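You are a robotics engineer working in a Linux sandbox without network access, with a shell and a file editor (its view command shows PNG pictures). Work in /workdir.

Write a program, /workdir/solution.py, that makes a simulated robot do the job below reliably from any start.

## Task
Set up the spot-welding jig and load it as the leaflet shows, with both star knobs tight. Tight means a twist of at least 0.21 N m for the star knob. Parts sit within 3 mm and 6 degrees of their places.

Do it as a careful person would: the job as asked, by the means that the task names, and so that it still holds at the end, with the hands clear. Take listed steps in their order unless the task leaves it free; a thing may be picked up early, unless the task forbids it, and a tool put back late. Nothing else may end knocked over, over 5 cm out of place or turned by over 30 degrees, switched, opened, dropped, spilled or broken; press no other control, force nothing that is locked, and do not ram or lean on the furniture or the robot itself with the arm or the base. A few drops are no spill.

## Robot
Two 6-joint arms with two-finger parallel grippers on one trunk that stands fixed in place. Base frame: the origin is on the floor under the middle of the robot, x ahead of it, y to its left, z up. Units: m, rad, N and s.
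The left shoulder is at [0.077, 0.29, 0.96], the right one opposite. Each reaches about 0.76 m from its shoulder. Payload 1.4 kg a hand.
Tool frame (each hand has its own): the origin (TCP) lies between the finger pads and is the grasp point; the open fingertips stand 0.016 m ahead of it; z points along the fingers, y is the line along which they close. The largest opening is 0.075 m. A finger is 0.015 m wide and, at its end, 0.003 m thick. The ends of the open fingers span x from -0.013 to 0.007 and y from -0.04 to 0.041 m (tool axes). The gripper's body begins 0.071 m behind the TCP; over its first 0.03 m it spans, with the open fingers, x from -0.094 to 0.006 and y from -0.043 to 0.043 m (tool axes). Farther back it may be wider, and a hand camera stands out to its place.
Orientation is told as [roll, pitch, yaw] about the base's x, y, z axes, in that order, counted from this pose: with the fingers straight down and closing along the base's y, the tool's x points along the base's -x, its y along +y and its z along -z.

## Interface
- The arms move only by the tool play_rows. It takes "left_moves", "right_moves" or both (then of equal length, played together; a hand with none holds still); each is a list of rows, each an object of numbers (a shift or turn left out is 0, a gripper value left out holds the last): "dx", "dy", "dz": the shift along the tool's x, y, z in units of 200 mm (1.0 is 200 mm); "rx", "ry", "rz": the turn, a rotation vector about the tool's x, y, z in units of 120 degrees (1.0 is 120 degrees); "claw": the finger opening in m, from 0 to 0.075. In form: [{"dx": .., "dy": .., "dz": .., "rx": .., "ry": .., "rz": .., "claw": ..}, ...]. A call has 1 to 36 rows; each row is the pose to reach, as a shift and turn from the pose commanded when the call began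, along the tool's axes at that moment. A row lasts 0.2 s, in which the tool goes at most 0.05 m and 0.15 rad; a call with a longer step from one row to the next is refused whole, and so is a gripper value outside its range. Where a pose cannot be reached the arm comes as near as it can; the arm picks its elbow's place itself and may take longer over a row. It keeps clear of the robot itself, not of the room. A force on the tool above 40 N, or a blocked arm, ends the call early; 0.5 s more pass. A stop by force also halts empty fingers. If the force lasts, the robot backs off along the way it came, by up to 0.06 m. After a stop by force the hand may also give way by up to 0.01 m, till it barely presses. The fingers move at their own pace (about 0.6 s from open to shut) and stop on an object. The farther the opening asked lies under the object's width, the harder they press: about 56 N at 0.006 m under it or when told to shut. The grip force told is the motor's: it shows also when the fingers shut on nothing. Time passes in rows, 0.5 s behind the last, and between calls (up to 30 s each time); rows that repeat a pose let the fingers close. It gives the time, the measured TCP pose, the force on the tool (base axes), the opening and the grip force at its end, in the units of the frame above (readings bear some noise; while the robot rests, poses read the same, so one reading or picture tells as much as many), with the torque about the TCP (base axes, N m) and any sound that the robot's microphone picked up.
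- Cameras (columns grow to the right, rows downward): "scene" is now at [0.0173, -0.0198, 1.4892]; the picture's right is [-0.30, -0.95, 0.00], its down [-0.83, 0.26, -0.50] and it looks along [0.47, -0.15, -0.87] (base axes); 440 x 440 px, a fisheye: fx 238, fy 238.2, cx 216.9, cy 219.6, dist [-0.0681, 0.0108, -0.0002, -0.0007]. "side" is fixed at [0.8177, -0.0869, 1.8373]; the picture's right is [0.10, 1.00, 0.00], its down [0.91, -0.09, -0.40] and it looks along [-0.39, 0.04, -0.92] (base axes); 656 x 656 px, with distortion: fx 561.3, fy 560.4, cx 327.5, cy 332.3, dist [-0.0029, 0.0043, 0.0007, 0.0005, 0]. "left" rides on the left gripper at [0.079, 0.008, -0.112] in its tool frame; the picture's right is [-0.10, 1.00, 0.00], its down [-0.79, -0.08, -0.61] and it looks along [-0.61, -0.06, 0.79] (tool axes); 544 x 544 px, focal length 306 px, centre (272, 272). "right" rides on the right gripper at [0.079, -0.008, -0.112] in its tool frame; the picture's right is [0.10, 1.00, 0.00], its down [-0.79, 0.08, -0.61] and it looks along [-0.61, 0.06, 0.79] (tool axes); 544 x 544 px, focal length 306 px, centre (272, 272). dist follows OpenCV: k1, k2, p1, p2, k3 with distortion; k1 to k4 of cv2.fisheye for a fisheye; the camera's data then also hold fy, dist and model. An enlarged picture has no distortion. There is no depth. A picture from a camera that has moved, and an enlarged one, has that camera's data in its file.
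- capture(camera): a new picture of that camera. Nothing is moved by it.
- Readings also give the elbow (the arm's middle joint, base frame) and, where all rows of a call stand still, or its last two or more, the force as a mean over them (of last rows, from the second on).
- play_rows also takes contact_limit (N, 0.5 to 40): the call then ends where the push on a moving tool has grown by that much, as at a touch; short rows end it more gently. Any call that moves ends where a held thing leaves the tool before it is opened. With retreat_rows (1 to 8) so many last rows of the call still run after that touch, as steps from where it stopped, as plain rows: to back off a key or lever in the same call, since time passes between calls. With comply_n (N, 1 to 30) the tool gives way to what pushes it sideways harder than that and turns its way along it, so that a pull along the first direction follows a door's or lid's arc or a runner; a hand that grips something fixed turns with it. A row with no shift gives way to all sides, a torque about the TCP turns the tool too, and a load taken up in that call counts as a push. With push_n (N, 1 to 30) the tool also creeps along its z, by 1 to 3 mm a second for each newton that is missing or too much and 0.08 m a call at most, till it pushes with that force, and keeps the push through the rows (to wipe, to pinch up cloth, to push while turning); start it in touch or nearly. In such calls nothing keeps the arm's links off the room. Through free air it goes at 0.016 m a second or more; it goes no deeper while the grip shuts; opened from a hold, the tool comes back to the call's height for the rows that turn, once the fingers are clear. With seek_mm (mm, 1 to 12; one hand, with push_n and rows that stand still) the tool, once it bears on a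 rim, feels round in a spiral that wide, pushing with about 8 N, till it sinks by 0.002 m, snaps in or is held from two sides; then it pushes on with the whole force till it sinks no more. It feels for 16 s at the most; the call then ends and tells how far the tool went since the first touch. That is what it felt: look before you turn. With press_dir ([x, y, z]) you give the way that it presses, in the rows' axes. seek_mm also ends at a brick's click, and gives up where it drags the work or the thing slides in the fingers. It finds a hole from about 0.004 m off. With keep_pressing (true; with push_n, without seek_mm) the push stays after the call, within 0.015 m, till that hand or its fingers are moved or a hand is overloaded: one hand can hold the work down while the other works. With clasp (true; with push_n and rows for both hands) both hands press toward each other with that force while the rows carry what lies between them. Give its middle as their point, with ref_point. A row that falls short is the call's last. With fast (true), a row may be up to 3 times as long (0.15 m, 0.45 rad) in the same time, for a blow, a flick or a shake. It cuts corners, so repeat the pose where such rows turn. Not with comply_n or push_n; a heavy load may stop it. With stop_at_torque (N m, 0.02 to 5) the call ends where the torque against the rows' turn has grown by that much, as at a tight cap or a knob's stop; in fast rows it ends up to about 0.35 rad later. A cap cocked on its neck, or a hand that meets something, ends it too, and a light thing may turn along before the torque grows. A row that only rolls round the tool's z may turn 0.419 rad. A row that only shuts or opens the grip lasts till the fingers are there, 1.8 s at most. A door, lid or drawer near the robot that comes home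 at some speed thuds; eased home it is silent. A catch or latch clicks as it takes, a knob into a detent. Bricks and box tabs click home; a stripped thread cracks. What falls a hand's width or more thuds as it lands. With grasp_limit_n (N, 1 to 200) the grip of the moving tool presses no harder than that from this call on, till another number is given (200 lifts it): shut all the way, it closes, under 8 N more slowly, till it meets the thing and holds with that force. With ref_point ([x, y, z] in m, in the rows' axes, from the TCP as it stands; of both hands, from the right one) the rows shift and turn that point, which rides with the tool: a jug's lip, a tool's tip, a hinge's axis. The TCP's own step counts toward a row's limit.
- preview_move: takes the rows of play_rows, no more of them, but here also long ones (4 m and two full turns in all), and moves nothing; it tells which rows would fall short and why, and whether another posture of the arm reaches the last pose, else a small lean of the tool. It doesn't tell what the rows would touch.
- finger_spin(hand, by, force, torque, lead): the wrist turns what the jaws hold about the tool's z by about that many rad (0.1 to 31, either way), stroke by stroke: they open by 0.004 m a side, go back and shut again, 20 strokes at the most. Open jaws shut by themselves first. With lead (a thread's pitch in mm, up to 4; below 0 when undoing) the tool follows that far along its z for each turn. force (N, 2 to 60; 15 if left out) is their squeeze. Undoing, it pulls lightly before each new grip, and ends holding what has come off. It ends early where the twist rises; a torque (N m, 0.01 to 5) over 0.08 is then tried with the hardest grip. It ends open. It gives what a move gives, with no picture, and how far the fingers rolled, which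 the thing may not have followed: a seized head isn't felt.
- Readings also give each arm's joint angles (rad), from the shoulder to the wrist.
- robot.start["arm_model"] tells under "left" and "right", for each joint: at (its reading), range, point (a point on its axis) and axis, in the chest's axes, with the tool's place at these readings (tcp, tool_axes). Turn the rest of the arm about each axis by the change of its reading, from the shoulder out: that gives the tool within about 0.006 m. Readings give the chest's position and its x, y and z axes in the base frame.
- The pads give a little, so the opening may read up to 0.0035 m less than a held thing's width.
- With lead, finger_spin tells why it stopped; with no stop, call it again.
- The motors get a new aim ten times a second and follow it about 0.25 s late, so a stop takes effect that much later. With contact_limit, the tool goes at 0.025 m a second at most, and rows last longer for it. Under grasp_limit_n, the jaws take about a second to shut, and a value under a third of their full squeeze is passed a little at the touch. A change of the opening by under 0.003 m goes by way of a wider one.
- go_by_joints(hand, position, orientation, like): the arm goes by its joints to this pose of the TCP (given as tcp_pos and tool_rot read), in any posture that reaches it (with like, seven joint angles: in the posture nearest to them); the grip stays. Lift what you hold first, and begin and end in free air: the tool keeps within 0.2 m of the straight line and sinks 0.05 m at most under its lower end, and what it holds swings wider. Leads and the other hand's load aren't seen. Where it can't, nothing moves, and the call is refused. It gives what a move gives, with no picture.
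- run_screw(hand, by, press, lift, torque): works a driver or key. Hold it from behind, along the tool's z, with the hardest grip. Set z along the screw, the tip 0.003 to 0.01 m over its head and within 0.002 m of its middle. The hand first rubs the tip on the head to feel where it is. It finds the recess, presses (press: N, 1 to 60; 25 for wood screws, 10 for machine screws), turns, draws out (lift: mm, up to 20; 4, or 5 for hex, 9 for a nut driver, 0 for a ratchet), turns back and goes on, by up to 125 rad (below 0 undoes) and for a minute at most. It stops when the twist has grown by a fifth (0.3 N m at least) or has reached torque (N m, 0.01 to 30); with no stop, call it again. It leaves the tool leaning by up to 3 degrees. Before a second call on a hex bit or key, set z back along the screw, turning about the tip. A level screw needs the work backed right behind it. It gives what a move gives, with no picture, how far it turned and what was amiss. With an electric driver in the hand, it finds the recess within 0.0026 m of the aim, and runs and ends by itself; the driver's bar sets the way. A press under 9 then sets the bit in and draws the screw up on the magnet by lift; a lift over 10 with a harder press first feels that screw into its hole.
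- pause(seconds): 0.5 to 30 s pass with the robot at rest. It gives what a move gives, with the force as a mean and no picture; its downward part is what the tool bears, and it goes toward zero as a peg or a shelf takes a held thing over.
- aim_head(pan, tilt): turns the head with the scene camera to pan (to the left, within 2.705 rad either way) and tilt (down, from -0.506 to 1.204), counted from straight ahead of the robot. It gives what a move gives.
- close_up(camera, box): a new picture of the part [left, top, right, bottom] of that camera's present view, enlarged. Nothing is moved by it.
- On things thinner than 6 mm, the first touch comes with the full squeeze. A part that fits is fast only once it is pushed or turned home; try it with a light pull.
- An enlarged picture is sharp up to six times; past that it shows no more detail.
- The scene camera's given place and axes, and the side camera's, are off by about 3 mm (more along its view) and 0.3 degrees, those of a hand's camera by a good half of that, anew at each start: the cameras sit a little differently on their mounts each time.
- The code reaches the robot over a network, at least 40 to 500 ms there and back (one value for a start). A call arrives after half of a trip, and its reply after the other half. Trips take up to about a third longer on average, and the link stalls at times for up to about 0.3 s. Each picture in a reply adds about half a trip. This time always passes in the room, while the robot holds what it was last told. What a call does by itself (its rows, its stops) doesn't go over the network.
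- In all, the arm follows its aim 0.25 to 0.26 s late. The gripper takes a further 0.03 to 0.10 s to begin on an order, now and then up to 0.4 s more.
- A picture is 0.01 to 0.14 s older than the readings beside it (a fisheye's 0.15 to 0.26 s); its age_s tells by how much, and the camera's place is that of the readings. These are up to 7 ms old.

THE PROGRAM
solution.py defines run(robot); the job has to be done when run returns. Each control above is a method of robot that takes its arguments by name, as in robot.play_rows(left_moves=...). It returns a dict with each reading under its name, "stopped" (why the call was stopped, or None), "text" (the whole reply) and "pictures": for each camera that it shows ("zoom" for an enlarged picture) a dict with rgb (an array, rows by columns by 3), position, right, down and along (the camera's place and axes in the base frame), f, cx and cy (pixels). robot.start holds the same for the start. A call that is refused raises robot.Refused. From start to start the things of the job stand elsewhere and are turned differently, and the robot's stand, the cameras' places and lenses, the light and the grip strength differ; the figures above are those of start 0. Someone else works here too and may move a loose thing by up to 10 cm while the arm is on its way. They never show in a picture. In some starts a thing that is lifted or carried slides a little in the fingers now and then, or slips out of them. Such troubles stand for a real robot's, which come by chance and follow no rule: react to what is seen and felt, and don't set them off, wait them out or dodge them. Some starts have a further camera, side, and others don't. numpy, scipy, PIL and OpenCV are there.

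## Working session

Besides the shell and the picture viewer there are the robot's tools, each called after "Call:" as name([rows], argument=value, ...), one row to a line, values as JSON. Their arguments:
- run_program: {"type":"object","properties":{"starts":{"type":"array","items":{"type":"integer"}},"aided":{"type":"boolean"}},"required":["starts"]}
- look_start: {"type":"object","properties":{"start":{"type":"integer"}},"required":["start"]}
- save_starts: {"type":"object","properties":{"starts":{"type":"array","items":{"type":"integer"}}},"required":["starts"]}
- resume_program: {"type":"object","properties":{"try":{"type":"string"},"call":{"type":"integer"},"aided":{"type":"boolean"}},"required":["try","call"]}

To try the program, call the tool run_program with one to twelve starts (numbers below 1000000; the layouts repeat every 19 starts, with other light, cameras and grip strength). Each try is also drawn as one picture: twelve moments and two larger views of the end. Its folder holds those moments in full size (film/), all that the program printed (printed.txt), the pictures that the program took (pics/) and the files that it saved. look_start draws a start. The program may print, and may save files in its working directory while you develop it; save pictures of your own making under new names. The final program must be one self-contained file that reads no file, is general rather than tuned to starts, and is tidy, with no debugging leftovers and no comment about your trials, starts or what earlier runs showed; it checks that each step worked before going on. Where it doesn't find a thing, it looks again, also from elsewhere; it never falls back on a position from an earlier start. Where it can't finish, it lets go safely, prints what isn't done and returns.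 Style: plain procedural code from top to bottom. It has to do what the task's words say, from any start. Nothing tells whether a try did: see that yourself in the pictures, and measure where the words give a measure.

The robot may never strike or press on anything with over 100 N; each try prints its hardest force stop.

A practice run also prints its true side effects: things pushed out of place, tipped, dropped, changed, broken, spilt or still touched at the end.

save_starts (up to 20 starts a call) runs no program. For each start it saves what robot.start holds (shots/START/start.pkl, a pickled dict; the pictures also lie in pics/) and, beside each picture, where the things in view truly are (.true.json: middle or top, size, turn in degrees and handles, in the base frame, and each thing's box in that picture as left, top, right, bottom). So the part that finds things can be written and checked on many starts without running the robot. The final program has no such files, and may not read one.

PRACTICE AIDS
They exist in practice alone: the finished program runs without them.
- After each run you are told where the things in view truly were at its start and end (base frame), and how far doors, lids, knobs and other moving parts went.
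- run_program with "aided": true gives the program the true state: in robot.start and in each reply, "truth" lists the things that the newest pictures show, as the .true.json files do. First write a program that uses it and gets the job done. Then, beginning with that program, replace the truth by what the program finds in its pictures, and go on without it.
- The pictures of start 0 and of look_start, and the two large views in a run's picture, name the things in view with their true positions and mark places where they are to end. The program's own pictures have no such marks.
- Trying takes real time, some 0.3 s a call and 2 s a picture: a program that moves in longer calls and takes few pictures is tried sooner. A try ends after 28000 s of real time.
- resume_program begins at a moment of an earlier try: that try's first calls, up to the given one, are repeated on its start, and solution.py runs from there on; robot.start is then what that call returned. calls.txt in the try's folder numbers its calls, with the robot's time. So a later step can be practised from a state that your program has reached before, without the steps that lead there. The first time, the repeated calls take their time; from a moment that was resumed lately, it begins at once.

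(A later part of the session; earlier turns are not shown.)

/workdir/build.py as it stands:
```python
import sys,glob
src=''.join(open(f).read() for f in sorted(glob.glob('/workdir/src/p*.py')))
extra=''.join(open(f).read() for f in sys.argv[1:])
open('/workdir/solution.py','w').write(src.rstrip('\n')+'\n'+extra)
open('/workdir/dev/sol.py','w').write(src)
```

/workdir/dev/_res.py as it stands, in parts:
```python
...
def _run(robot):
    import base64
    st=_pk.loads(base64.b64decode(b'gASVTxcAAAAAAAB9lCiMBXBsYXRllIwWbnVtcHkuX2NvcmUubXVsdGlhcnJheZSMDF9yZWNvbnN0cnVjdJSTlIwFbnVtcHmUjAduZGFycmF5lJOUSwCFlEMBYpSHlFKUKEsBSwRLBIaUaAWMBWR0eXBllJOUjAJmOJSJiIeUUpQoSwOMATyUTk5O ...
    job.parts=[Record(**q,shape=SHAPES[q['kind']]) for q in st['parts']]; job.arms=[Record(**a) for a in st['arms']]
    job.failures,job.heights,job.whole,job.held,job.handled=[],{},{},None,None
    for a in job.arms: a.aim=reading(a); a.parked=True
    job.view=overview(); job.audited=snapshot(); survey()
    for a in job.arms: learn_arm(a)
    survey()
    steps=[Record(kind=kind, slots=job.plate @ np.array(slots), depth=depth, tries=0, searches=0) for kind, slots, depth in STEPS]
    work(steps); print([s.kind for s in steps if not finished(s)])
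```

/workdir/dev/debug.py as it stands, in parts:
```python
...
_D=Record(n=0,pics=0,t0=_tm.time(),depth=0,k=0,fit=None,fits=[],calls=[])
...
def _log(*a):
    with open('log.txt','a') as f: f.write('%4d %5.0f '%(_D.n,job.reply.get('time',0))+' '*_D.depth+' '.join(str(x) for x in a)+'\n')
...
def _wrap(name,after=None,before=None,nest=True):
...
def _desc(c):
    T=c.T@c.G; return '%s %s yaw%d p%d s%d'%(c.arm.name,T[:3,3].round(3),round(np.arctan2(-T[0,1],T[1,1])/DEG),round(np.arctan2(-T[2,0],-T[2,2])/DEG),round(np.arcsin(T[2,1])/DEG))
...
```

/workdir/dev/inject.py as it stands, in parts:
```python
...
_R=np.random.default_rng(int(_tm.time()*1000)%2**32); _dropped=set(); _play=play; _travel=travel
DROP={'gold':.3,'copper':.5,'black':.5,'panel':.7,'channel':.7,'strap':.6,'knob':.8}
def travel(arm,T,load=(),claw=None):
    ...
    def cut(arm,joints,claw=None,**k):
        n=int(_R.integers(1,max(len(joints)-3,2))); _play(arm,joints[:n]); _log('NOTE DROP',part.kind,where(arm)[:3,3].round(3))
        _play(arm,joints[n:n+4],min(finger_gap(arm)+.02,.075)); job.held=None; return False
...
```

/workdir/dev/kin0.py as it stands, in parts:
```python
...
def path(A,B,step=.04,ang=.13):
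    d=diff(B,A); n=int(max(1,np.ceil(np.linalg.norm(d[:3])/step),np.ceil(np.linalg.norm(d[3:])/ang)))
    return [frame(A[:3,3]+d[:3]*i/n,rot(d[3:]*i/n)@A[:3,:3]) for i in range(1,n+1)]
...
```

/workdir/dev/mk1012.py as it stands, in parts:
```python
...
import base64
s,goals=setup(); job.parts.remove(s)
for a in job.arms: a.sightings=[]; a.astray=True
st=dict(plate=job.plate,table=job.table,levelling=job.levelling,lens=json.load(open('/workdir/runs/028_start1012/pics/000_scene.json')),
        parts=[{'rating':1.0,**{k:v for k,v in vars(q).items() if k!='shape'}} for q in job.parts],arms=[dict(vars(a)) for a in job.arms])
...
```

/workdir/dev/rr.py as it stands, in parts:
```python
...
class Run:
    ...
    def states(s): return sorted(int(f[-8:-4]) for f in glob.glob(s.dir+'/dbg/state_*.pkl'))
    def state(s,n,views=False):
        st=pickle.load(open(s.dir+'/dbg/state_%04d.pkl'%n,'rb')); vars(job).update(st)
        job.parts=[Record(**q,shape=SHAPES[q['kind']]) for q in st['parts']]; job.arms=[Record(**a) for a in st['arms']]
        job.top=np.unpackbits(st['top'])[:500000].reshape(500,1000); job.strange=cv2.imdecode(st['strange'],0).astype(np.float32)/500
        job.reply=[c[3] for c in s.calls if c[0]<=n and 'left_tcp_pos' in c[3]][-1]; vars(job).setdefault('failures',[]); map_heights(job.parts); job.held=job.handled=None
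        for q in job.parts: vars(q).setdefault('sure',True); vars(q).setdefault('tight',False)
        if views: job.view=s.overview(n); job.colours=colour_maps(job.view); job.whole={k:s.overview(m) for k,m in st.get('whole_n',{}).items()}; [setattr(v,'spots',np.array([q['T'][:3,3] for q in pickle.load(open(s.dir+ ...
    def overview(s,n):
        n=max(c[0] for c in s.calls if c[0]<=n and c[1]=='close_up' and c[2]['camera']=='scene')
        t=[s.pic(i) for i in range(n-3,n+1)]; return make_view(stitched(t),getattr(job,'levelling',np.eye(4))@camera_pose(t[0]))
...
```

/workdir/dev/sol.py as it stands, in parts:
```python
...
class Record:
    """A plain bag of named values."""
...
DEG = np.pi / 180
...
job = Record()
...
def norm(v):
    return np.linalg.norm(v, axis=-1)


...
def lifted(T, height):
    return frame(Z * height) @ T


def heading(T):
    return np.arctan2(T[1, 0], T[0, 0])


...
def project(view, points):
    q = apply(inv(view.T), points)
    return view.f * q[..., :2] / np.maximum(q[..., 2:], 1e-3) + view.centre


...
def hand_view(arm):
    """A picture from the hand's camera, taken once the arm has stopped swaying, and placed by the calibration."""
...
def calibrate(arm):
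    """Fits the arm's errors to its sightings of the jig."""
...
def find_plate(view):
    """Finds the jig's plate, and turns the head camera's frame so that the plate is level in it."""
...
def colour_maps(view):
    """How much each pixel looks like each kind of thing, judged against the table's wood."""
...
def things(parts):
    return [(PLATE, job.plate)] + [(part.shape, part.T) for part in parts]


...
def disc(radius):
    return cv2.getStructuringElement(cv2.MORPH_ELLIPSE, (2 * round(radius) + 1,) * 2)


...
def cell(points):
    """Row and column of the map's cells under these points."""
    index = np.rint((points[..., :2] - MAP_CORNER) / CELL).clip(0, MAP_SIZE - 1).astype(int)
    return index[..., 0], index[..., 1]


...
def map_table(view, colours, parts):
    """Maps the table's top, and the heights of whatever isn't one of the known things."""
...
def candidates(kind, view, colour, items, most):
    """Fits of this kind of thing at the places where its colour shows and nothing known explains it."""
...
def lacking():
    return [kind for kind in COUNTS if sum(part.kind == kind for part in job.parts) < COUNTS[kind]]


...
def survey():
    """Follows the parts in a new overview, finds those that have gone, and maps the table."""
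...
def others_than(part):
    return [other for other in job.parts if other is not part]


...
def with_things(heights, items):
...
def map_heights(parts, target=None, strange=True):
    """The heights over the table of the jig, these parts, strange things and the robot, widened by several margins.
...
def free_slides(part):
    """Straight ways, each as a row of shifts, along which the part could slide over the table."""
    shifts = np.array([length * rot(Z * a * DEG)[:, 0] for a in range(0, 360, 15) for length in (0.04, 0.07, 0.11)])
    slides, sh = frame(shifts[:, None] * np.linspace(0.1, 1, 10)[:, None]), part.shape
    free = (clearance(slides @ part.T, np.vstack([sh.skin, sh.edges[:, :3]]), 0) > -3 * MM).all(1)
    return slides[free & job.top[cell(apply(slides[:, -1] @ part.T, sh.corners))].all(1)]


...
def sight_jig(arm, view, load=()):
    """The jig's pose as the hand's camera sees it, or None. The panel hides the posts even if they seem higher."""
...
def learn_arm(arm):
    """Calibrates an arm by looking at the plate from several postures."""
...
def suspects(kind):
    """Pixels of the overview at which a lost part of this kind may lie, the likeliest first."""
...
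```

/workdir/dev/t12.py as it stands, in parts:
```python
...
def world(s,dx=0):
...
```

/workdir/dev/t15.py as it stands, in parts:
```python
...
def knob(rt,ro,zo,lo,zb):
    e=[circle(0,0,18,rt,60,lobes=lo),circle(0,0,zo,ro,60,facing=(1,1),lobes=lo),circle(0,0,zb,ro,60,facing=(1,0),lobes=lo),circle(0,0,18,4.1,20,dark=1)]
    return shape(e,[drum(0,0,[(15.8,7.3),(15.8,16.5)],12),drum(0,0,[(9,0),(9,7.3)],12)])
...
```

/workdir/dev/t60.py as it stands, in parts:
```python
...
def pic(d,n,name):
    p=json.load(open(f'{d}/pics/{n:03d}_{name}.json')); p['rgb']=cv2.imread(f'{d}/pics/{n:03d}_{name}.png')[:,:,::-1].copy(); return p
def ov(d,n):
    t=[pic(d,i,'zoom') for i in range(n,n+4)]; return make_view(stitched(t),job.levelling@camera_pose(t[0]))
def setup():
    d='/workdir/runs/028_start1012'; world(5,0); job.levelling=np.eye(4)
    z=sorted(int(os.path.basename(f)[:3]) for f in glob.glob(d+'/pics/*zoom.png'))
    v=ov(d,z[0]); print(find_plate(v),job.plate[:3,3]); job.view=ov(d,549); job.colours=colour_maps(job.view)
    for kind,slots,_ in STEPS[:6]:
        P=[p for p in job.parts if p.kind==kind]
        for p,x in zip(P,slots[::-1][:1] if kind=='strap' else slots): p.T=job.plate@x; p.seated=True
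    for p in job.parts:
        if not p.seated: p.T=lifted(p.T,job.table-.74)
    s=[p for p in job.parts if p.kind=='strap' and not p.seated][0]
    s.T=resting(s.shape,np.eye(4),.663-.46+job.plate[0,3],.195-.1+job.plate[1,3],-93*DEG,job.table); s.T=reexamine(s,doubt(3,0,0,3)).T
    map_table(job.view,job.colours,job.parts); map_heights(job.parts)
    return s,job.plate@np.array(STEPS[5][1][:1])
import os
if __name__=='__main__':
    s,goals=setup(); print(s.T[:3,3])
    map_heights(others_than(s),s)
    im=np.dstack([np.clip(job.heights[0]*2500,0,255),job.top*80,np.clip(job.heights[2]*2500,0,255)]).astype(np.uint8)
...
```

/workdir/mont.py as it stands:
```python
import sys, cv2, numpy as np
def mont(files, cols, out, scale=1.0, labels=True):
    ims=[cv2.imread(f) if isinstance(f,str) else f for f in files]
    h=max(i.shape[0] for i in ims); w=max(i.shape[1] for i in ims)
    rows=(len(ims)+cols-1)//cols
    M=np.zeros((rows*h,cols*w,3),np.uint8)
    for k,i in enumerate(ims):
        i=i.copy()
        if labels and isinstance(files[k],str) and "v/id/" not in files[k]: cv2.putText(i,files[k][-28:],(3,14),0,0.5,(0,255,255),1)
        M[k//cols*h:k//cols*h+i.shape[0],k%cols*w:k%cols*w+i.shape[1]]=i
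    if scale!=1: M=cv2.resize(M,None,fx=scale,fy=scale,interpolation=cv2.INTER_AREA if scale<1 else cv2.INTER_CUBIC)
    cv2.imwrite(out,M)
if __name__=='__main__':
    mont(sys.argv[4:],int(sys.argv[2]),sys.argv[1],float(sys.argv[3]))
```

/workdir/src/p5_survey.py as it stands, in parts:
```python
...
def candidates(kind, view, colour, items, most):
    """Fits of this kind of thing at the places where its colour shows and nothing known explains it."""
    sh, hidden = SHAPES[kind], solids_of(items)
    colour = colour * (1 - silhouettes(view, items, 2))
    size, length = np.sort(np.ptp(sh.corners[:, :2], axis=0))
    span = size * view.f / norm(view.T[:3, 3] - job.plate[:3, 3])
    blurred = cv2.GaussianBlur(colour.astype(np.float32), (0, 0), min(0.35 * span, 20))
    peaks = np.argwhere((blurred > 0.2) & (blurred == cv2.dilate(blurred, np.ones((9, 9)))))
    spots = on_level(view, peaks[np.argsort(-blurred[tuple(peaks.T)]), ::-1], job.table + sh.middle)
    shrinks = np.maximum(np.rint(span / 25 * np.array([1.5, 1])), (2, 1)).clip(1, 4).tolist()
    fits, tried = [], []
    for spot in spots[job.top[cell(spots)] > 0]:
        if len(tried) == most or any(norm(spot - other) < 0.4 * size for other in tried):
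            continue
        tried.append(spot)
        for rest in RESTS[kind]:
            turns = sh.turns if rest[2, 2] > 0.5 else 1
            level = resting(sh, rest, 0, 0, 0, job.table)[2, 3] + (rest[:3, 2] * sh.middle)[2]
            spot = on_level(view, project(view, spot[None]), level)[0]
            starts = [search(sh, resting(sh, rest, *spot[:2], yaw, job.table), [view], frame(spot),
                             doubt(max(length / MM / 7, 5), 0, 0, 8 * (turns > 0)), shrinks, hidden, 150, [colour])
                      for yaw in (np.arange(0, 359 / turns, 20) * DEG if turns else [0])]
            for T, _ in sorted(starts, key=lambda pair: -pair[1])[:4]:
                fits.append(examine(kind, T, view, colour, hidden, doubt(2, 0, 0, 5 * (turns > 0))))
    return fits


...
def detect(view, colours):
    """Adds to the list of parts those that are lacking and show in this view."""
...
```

```bash
cd /workdir; grep -v "jig \|sway" runs/030_start1012/log.txt | cut -c1-170; ls runs/030_start1012/dbg | tr '\n' ' '; cat v/o1.txt
```

```text
   8   972 survey lack [] 
   9   976 NOTE go_by_joints []
  39  1059 NOTE go_by_joints []
  64  1122 survey lack [] 
  64  1122  NOTE clearing None
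  64  1122  NOTE drag strap None
  64  1122 NOTE idle strap
  98  1213 survey lack [] str?1.26
 104  1236  NOTE identify strap [712.  95.] (array([0.67, 0.19, 0.74]), 'up', array([0.03, 0.1 , 0.99])) share 0.61 n 369
 108  1236 survey lack [] 
 108  1236  HOP strap left [0.66 0.21 0.76] yaw-93 p22 s20 -> left [ 0.46 -0.02  0.8 ] yaw-90 p20 s0 seat  cost 52.7 w 26 real 1174
 112  1257   look strap [ 6.  -5.1  0.   0.8 -1.1  0.5] share 0.90 n 183 slack 0.06
 113  1260   settle [-0.3  0.2  0.9 -0.1  0.1  0. ] sag [-0.  0.  1. -2.  1. -0.]
 115  1261   look strap [ 0.1 -0.8 -0.6 -0.4 -0.2 -0. ] share 0.89 n 182 slack 0.06
 117  1268   settle [ 1.7 -0.4  3.2 -0.  -0.4 -0.1] sag [-0.  2.  4. -2.  1.  0.]
 118  1270   fingers 0 -> 0.1 44.0
 120  1273   fingers 40 -> 39.8 0.0
 122  1278  RESULT False 
 128  1288 survey lack ['strap'] 
 134  1310  NOTE identify strap [766.  63.] (array([0.7 , 0.15, 0.75]), 'up', array([-0.07,  0.74, -0.66])) share 0.69 n 320
 138  1310 survey lack [] str_0.43
 138  1310  NOTE clearing None
 138  1310  NOTE drag strap None
 138  1310 NOTE idle strap
 146  1334 survey lack [] str?0.43
 152  1355  NOTE identify strap [766.  63.] (array([0.68, 0.14, 0.77]), 'up', array([ 0.25,  0.7 , -0.67])) share 0.68 n 325
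 156  1355 survey lack [] str_0.42
 156  1355  NOTE clearing None
 156  1355  NOTE drag strap None
 156  1355 NOTE idle strap
 160  1355 survey lack [] str?0.42
 166  1385  NOTE identify strap [766.  63.] (array([0.69, 0.14, 0.76]), 'up', array([ 0.25,  0.61, -0.75])) share 0.70 n 287
 170  1385 survey lack [] str_0.12
 170  1385  NOTE clearing None
 170  1385  NOTE drag strap None
 170  1385 NOTE idle strap
 174  1385 survey lack [] str?0.12
 180  1414  NOTE identify strap [766.  63.] (array([0.71, 0.13, 0.76]), 'up', array([ 0.17,  0.71, -0.68])) share 0.86 n 325
 184  1414 survey lack [] str_0.16
 184  1414  NOTE clearing None
 184  1414  NOTE drag strap None
 184  1414 NOTE idle strap
 188  1414 survey lack [] str?0.16
 188  1414 END real 1335
0008_001_survey.jpg 0012_002_jig.jpg 0015_003_jig.jpg 0018_004_jig.jpg 0021_005_jig.jpg 0024_006_jig.jpg 0027_007_jig.jpg 0030_008_jig.jpg 0033_009_jig.jpg 0036_010_jig.jpg 0043_011_jig.jpg 0046_012_jig.jpg 0049_013_jig.jpg 0052_014_jig.jpg 0056_015_jig.jpg 0059_016_jig.jpg 0064_017_survey.jpg 0067_018_jig.jpg 0070_019_jig.jpg 0073_020_jig.jpg 0076_021_jig.jpg 0079_022_jig.jpg 0082_023_jig.jpg 0086_024_jig.jpg 0090_025_jig.jpg 0093_026_jig.jpg 0098_027_survey.jpg 0104_028_ident.jpg 0108_029_survey.jpg 0112_030_look.jpg 0115_031_look.jpg 0128_032_survey.jpg 0134_033_ident.jpg 0138_034_survey.jpg 0141_035_jig.jpg 0146_036_survey.jpg 0152_037_ident.jpg 0156_038_survey.jpg 0160_039_survey.jpg 0166_040_ident.jpg 0170_041_survey.jpg 0174_042_survey.jpg 0180_043_ident.jpg 0184_044_survey.jpg 0188_045_survey.jpg state_0008.pkl state_0064.pkl state_0098.pkl state_0108.pkl state_0128.pkl state_0138.pkl state_0146.pkl state_0156.pkl state_0160.pkl state_0170.pkl state_0174.pkl state_0184.pkl state_0188.pkl 6001 51ch r66 x66 room67 up-1 ddd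 pick 22s
6005 30kn r59 x65 room77 up-1 dH pick 5s
6008 30kn r56 x62 room94 up-1 dH pick 5s
6011 48ch r56 x61 room79 up-1 dH pick 7s
6027 48ch r58 x56 room43 up-1 ddH pick 15s
6029 20kn r58 x56 room44 up-1 dH pick 5s
6047 44kn r58 x60 room17 up-1 dH pick 5s
6055 44kn r60 x64 room27 up-1 dH pick 4s
6059 40ch r58 x61 room71 up0 dH pick 7s
6082 44kn r58 x58 room63 up-1 dH pick 5s
6087 51ch r58 x62 room152 up-1 ddH pick 15s
6090 40kn r58 x54 room82 up-1 dH pick 6s
6095 31kn r60 x55 room61 up-1 dH pick 5s
6108 36bl r67 x69 room36 up0 - nopick 5s
6111 36kn r69 x75 room21 up-1 - nopick 1s
6160 44kn r58 x61 room5 up-1 dH pick 5s
6177 36kn r70 x75 room15 up-1 - nopick 1s
6187 20ch r62 x62 room50 up-1 ddd pick 11s
6198 51kn r59 x49 room155 up-1 dH pick 6s
6204 31ch r59 x62 room52 up0 dH pick 5s
6209 51ch r65 x64 room40 up0 dH pick 6s
6225 30ch r67 x73 room73 up0 - nopick 2s
6229 51kn r58 x47 room160 up-1 dH pick 5s
6230 44kn r59 x62 room15 up-1 dH pick 5s
6234 44ch r53 x59 room172 up-1 dH pick 10s
6237 54ch r51 x56 room46 up-1 dH pick 10s
6250 36kn r67 x72 room53 up-1 - nopick 1s
6251 51kn r59 x46 room174 up-1 dH pick 5s
6253 20ch r62 x65 room23 up-1 ddd pick 13s
6292 44kn r61 x61 room78 up-1 dH pick 6s
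6299 54kn r61 x62 room38 up-1 dH pick 5s
6305 47kn r58 x64 room32 up-1 dH pick 5s
6319 47kn r51 x56 room6 up-1 dH pick 5s
6327 23ch r56 x60 room34 up-1 dH pick 6s
6330 51ch r57 x60 room116 up0 dH pick 7s
6334 48ch r55 x54 room43 up-1 dH pick 12s
336 samples
```

```bash
cd /workdir; cd dev; export OMP_NUM_THREADS=1; cat > t70.py <<'E'
from rr import *
R=Run(30,1012); R.state(64); s=[p for p in job.parts if p.kind=='strap' and not p.seated][0]; print(s.T[:3,3].round(4),heading(s.T)/DEG,job.table,[ (a.errors*1000).round() for a in job.arms][0])
map_heights(others_than(s)); sl=free_slides(s); print(len(sl),sl[:,-1,:2,3].round(2).tolist())
map_heights(others_than(s),s)
i,j=cell(s.T[:3,3]); im=np.dstack([np.clip(job.heights[0]*4000,0,255),job.top*60+(with_things(job.strange*0,[(s.shape,s.T)])>0)*190,np.clip(job.heights[0]*800,0,255)]).astype(np.uint8)
im=cv2.resize(im[i-65:i+65,j-65:j+65][::-1,::-1],(430,430),interpolation=0)
D=R.dir+'/dbg/'; ims=[im]+[cv2.resize(cv2.imread(D+f),(430,430)) for f in('0104_028_ident.jpg','0115_031_look.jpg','0134_033_ident.jpg')]+[cv2.resize(cv2.imread(D+f)[0:215,620:835],(430,430)) for f in('0064_017_survey.jpg','0128_032_survey.jpg')]
cv2.imwrite('/workdir/v/a.png',np.vstack([np.hstack(ims[:3]),np.hstack(ims[3:])]))
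E
python3 t70.py
```

```text
[0.67 0.19 0.74] -92.58153531059023 0.7356529052282639 [0. 0. 0. 0. 0. 0. 0. 0. 0. 0. 0. 0. 0. 0. 0. 0. 0. 0. 0. 0. 0. 0.]
39 [[0.01, 0.04], [0.02, 0.07], [0.03, 0.11], [0.0, 0.04], [0.0, 0.07], [0.0, 0.11], [-0.01, 0.04], [-0.02, 0.07], [-0.03, 0.11], [-0.02, 0.03], [-0.03, 0.06], [-0.05, 0.1], [-0.03, 0.03], [-0.05, 0.05], [-0.08, 0.08], [-0.03, 0.02], [-0.06, 0.03], [-0.1, 0.05], [-0.04, 0.01], [-0.07, 0.02], [-0.04, 0.0], [-0.07, 0.0], [-0.04, -0.01], [-0.07, -0.02], [-0.03, -0.02], [-0.06, -0.04], [-0.1, -0.06], [-0.03, -0.03], [-0.05, -0.05], [-0.08, -0.08], [-0.02, -0.03], [-0.04, -0.06], [-0.06, -0.1], [-0.01, -0.04], [-0.02, -0.07], [-0.03, -0.11], [-0.0, -0.04], [-0.0, -0.07], [-0.0, -0.11]]
```

View /workdir/v/a.png

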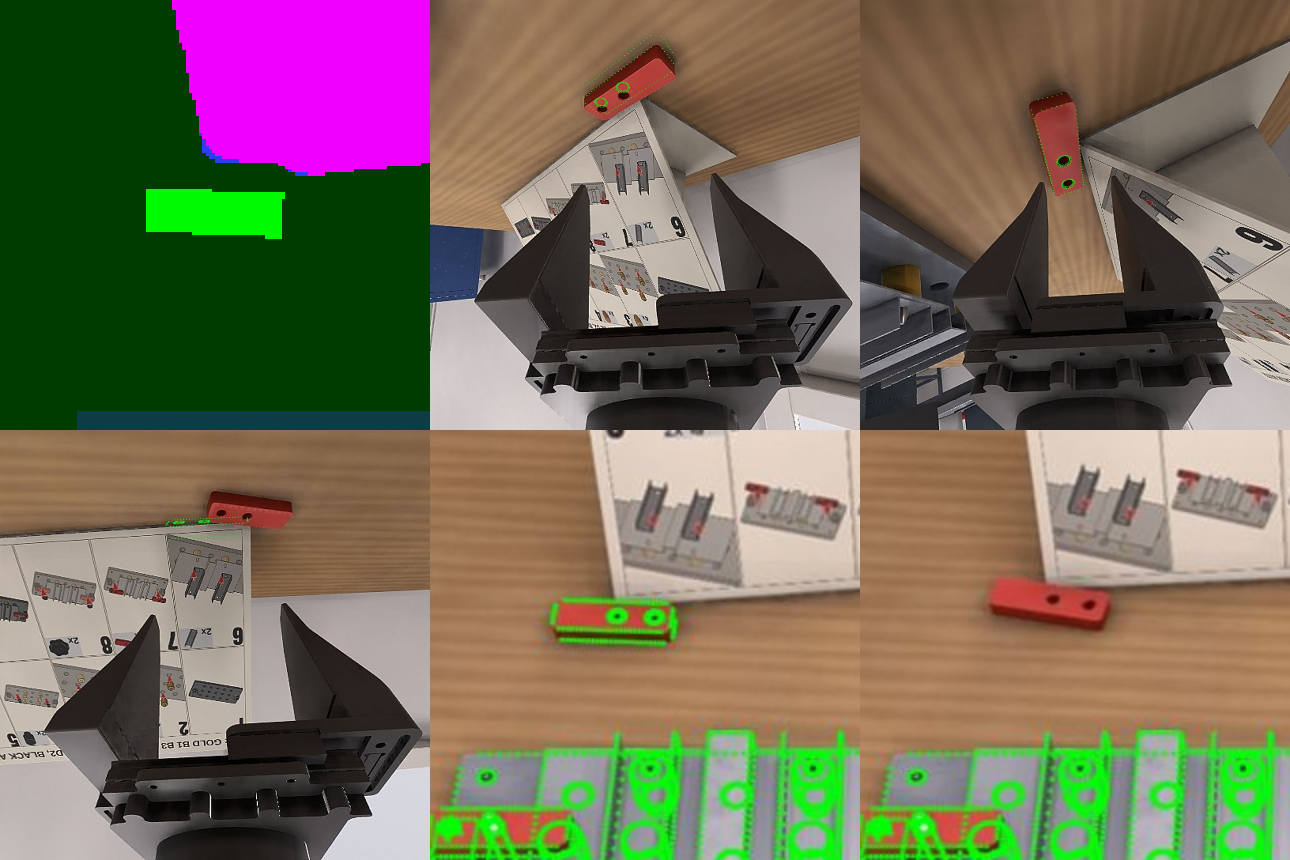

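```bash
cd /workdir/dev; export OMP_NUM_THREADS=1; python3 - <<'E'
s=open('mk1012.py').read()
s=s.replace('''s,goals=setup(); job.parts.remove(s)
for a in job.arms: a.sightings=[]; a.astray=True
''','''d='/workdir/runs/028_start1012'; world(5,0); job.levelling=np.eye(4)
z=sorted(int(os.path.basename(f)[:3]) for f in glob.glob(d+'/pics/*zoom.png')); find_plate(ov(d,z[0])); job.held=None
for p in job.parts: p.T=lifted(p.T,job.table-.74)
job.reply=dict(job.reply)
for a in job.arms:
    a.sightings=[]; job.reply[a.name+'_finger_gap']=.075
    for f in sorted(glob.glob(d+f'/pics/*_{a.name}.png')):
        n=int(os.path.basename(f)[:3])
        if z[4]<n<z[8]:
            job.robot=Record(pause=lambda seconds:{},capture=lambda camera:{'pictures':{camera:pic(d,n,camera)}})
            if sight_jig(a,hand_view(a)) is not None: calibrate(a)
    print(a.name,len(a.sightings),(a.errors*1000).round())
arms=job.arms
s,goals=setup(); job.parts.remove(s); job.arms=arms
for a in job.arms: a.astray=True
''').replace('''    for a in job.arms: learn_arm(a)
    survey()
''','')
open('mk1012.py','w').write(s)
E
python3 mk1012.py; cd ..; python3 build.py dev/debug.py dev/_res.py
```

```text
left 5 [  8.   0.   7.  62.  -9. -80.   1.  -1.   5.   3.  20.  -8.  -7.   5.  -6.   0.  -1.  -2.   1.   0.  -1.   2.]
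right 5 [  3.   4.   3.   4. -20.   6.   5.  -0.   8.   5.   5.  -3.  -7.  -2. -11.   0.  -0.  -1.   1.   2.  -3.  -1.]
True [0.46 0.1  0.75]
```

Call:
resume_program(try="028_start1012", call=426, aided=false)

```text
start 1012: the program ran to its end; ended at 1660 s after 254 calls; force stops 0; side effects: none; picture: runs/031_start1012/film.png
truly, at the start (base frame, m): locating post middle [0.319, 0.23, 0.768], turned 103.0 degrees; locating post middle [0.559, 0.191, 0.768], turned 116.0 degrees; locating post middle [0.563, 0.063, 0.768], turned -156.0 degrees; locating post middle [0.629, 0.439, 0.768], turned 29.0 degrees; rest post middle [0.499, 0.506, 0.761], turned 160.0 degrees; rest post middle [0.349, 0.51, 0.761], turned -150.0 degrees; backing post middle [0.293, 0.375, 0.761], turned -89.0 degrees; backing post middle [0.473, 0.303, 0.753], turned 0.0 degrees; ribbed panel middle [0.387, -0.231, 0.75], turned 104.0 degrees; steel channel middle [0.581, -0.191, 0.751], turned -71.0 degrees; clamp strap middle [0.631, 0.155, 0.746], turned -77.0 degrees; steel channel middle [0.638, -0.325, 0.751], turned 151.0 degrees; clamp strap middle [0.329, 0.12, 0.746], turned -99.0 degrees; star knob middle [0.279, 0.314, 0.749], turned 12.0 degrees; star knob middle [0.439, 0.503, 0.749], turned 59.0 degrees; blue post holder middle [0.44, 0.375, 0.749], turned -90.0 degrees
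truly, at the end (base frame, m): locating post middle [0.41, 0.15, 0.772], turned -3.0 degrees; locating post middle [0.41, 0.05, 0.772], turned 115.0 degrees; locating post middle [0.51, 0.15, 0.772], turned -126.0 degrees; ribbed panel middle [0.46, 0.1, 0.796], turned 90.0 degrees; steel channel middle [0.46, 0.049, 0.798], turned -90.0 degrees; clamp strap middle [0.46, -0.033, 0.794], turned -90.0 degrees; steel channel middle [0.46, 0.15, 0.798], turned 90.0 degrees; clamp strap middle [0.46, 0.233, 0.794], turned 90.0 degrees; star knob middle [0.46, 0.236, 0.808], turned 24.0 degrees; star knob middle [0.46, -0.036, 0.808], turned -19.0 degrees
[]
```

```bash
cd /workdir; grep -v "jig \|sway\|settle\|stroke\|regrip\|fingers" runs/031_start1012/log.txt | cut -c1-170 | head -70
```

```text
   8   972 survey lack [] 
   8   972  NOTE clearing None
   8   972  NOTE drag strap ('left [0.67 0.19 0.77] yaw-30 p50 s0', array([-0.1 ,  0.06,  0.  ]))
   9   979  NOTE go_by_joints []
  13   992  look strap [ 0.9 -0.  -0.1  0.1 -0.1 -0.3] share 0.88 n 173 slack 0.33
  21  1011 survey lack [] str?1.22
  25  1029  NOTE identify strap [669. 146.] (array([0.58, 0.24, 0.74]), 'up', array([0.01, 0.01, 1.  ])) share 0.93 n 366
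  29  1029 survey lack [] 
  29  1029  HOP strap left [0.58 0.25 0.76] yaw-90 p21 s1 -> left [ 0.46 -0.02  0.8 ] yaw-90 p20 s0 seat  cost 4.4 w 26 real 60
  33  1047   look strap [ 1.6  0.5 -1.   0.1  0.   0. ] share 0.86 n 158 slack 0.06
  38  1060   rise True sag [0. 0. 0. 0. 0. 0.]
  40  1061   inhand [ 0.8 -0.2  0.2  0.2 -0.   0.2] share 0.85 n 131
  44  1070   inhand [-0.2  0.   0.2  0.  -0.1  0. ] share 0.85 n 131
  46  1076    home [ 0.3 -0.7 -0.   0.   0.   0.1] F [-1.0, 1.2, 0.6]
  51  1082   look strap [ 2.9 -1.4  2.5 -0.3  0.   0.1] share 0.98 n 137 slack 0.13
  51  1082  RESULT True 
  57  1093 survey lack [] 
  57  1093  HOP knob left [0.28 0.31 0.76] yaw42 p0 s0 -> left [0.46 0.23 0.82] yaw90 p0 s0 seat  cost 0.5 w 31 real 114
  60  1105   look knob [ 1.6 -2.9  1.6  0.  -0.  -0.3] share 0.96 n 157 slack 0.62
  63  1114   rise True sag [0. 0. 0. 0. 0. 0.]
  65  1115   inhand [ 1.2 -0.3  1.   0.1  0.5 -0.1] share 0.95 n 155
  69  1122   inhand [-0.  -0.   0.1  0.1  0.1 -0.1] share 0.94 n 155
  72  1129    home [ 0.6 -0.9  0.3 -0.1 -0.1  0.1] F [-0.1, 0.9, 3.7]
  74  1134     rise True sag [0. 0. 0. 0. 0. 0.]
  74  1134    NOTE thread True [-2.1  1.5  2.6 -0.3  0.1  0.7] F [-5.7, -0.9, -9.8]
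  79  1141   look knob [-1.   0.4  2.2  0.  -0.1  0.7] share 0.92 n 158 slack 0.34
  79  1141  RESULT True 
  84  1148 survey lack [] 
  84  1148  HOP tighten
  87  1158   look knob [ 0.4 -0.7  0.7 -0.  -0.   0.6] share 0.94 n 160 slack 0.29
 136  1341    STOP play_rows stopped in row 26 (left hand): the torque grew by the amount asked; the commanded pose is now the measured one
 138  1344     NOTE go_by_joints []
 141  1350    STOP play_rows stopped in row 3 (left hand): the torque grew by the amount asked; the commanded pose is now the measured one
 141  1350   NOTE screwed True z 0.4
 146  1357   look knob [-0.3  1.1  1.6 -0.  -0.   3. ] share 0.93 n 162 slack 0.51
 147  1358   NOTE go_by_joints []
 152  1365 survey lack [] 
 152  1365  HOP knob left [0.44 0.5  0.76] yaw29 p27 s0 -> left [ 0.46 -0.04  0.82] yaw-15 p27 s0 seat  cost 1.8 w 31 real 376
 155  1375   look knob [ 2.5 -2.6  1.7  0.1  0.  -0.6] share 0.96 n 150 slack 0.85
 158  1384   rise True sag [0. 0. 0. 0. 0. 0.]
 160  1385   inhand [ 0.5 -0.4  0.7 -0.  -0.1  0.1] share 0.96 n 136
 164  1395   inhand [ 0.1  0.1 -0.2 -0.   0.   0.2] share 0.99 n 136
 169  1407    home [-0.3 -0.2  0.7  0.1  0.1  0.1] F [-0.3, 0.7, 3.8]
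 171  1412     rise True sag [0. 0. 0. 0. 0. 0.]
 171  1412    NOTE thread True [ 0.5  1.2  2.7 -0.4 -0.3  1.3] F [-1.4, 0.3, -7.6]
 176  1419   look knob [ 0.9  1.5  2.  -0.1  0.   1.1] share 0.90 n 147 slack 0.24
 176  1419  RESULT True 
 182  1430 survey lack [] 
 182  1430  HOP tighten
 183  1432   NOTE go_by_joints []
 187  1444   look knob [-1.1  0.4  0.5 -0.  -0.   1.2] share 0.91 n 161 slack 0.15
 237  1632    STOP play_rows stopped in row 27 (right hand): the torque grew by the amount asked; the commanded pose is now the measured one
 239  1635     NOTE go_by_joints []
 242  1642    STOP play_rows stopped in row 3 (right hand): the torque grew by the amount asked; the commanded pose is now the measured one
 242  1642   NOTE screwed True z 0.4
 247  1648   look knob [ 0.3  0.1  1.1 -0.  -0.1  4.5] share 0.89 n 161 slack 0.17
 248  1650   NOTE go_by_joints []
 254  1659 survey lack [] 
 254  1659 END real 669
```

```bash
cd /workdir; mkdir -p old/src_031; cp src/* old/src_031/; python3 build.py; cd dev; export OMP_NUM_THREADS=1; cat > t71.py <<'E'
from rr import *
R=Run(30,1012); R.state(128); job.view=R.overview(128); job.colours=colour_maps(job.view); job.whole={}
print(lacking()); map_table(job.view,job.colours,job.parts); c=np.array([.681,.192,job.table]); print('top',job.top[cell(c)],cv2.distanceTransform(1-job.top,cv2.DIST_L2,3)[cell(c)]*2)
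for g in (0,8):
    top=job.top; job.top=cv2.dilate(top,disc(g))
    print(g,[(f.T[:2,3].round(3).tolist(),round(f.rating,2)) for f in sorted(candidates('strap',job.view,job.colours['strap'],things(job.parts),6),key=lambda f:-f.rating)[::2]]); job.top=top
print(suspects('strap'))
job.whole={'strap':Record(soft=Run(31,1012).overview(21).soft,spots=np.array([p.T[:3,3] for p in job.parts]))}; print(suspects('strap'),project(job.view,c[None]))
E
python3 t71.py
```

```text
['strap']
top 0 6.5586
0 []
8 [([0.683, 0.189], np.float64(1.23)), ([0.683, 0.189], np.float64(1.22))]
[]
[array([765.15,  63.1 ]), array([712.05,   1.57])] [[713.15  90.2 ]]
```

```bash
cd /workdir; export OMP_NUM_THREADS=1; python3 - <<'E'
p='src/p5_survey.py'; s=open(p).read()
s=s.replace('''    fits, tried = [], []
    for spot in spots[job.top[cell(spots)] > 0]:''','''    fits, tried, top = [], [], cv2.morphologyEx(job.top, cv2.MORPH_CLOSE, disc(25))
    for spot in spots[top[cell(spots)] > 0]:''')
open(p,'w').write(s)
s=open('dev/inject.py').read()
s=s.replace("n=int(_R.integers(1,max(len(joints)-3,2)))","n=int(_R.integers(1,max(len(joints)-3,2))) if _R.random()<.25 else 1")
s=s.replace("DROP={'gold':.3,'copper':.5,'black':.5,'panel':.7,'channel':.7,'strap':.6,'knob':.8}","DROP={'gold':.2,'copper':.4,'black':.4,'panel':.3,'channel':.5,'strap':.5,'knob':.7}")
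s+='''
def tighten(knob,slots): knob.tight=True
_advance=advance
def advance(step):
    if _tm.time()-_D.t0>2700: step.tries=999; _log('NOTE time cap'); return True
    return _advance(step)
_wrap('plan_drag',lambda p,part:_log('NOTE drag',part.kind,p and (_desc(p),p.slide[-1,:3,3].round(3))))
'''
open('dev/inject.py','w').write(s)
E
python3 build.py; cd dev; cat > t72.py <<'E'
from rr import *
R=Run(30,1012); R.state(128); job.view=R.overview(128); job.colours=colour_maps(job.view); job.whole={}
map_table(job.view,job.colours,job.parts); t=time.time(); detect(job.view,job.colours); print(lacking(),job.parts[-1].T[:3,3].round(3),time.time()-t)
for key in ((19,42),(20,51),(18,36)):
    R=Run(*key); n=R.states()[1]; R.state(n); job.view=R.overview(n); job.colours=colour_maps(job.view); job.whole={}; old=job.parts; job.parts=[]
    map_table(job.view,job.colours,job.parts); t=time.time(); detect(job.view,job.colours)
    print(key,lacking(),max(min(norm(p.T[:2,3]-q.T[:2,3]) for q in old if q.kind==p.kind) for p in job.parts).round(4),round(time.time()-t))
E
timeout 120 python3 t72.py; cd ..; python3 build.py dev/debug.py dev/inject.py
```

```text
[] [0.68 0.19 0.74] 0.7936756610870361
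(19, 42) [] 0.0001 6
(20, 51) [] 0.0 5
(18, 36) [] 0.0001 8
```

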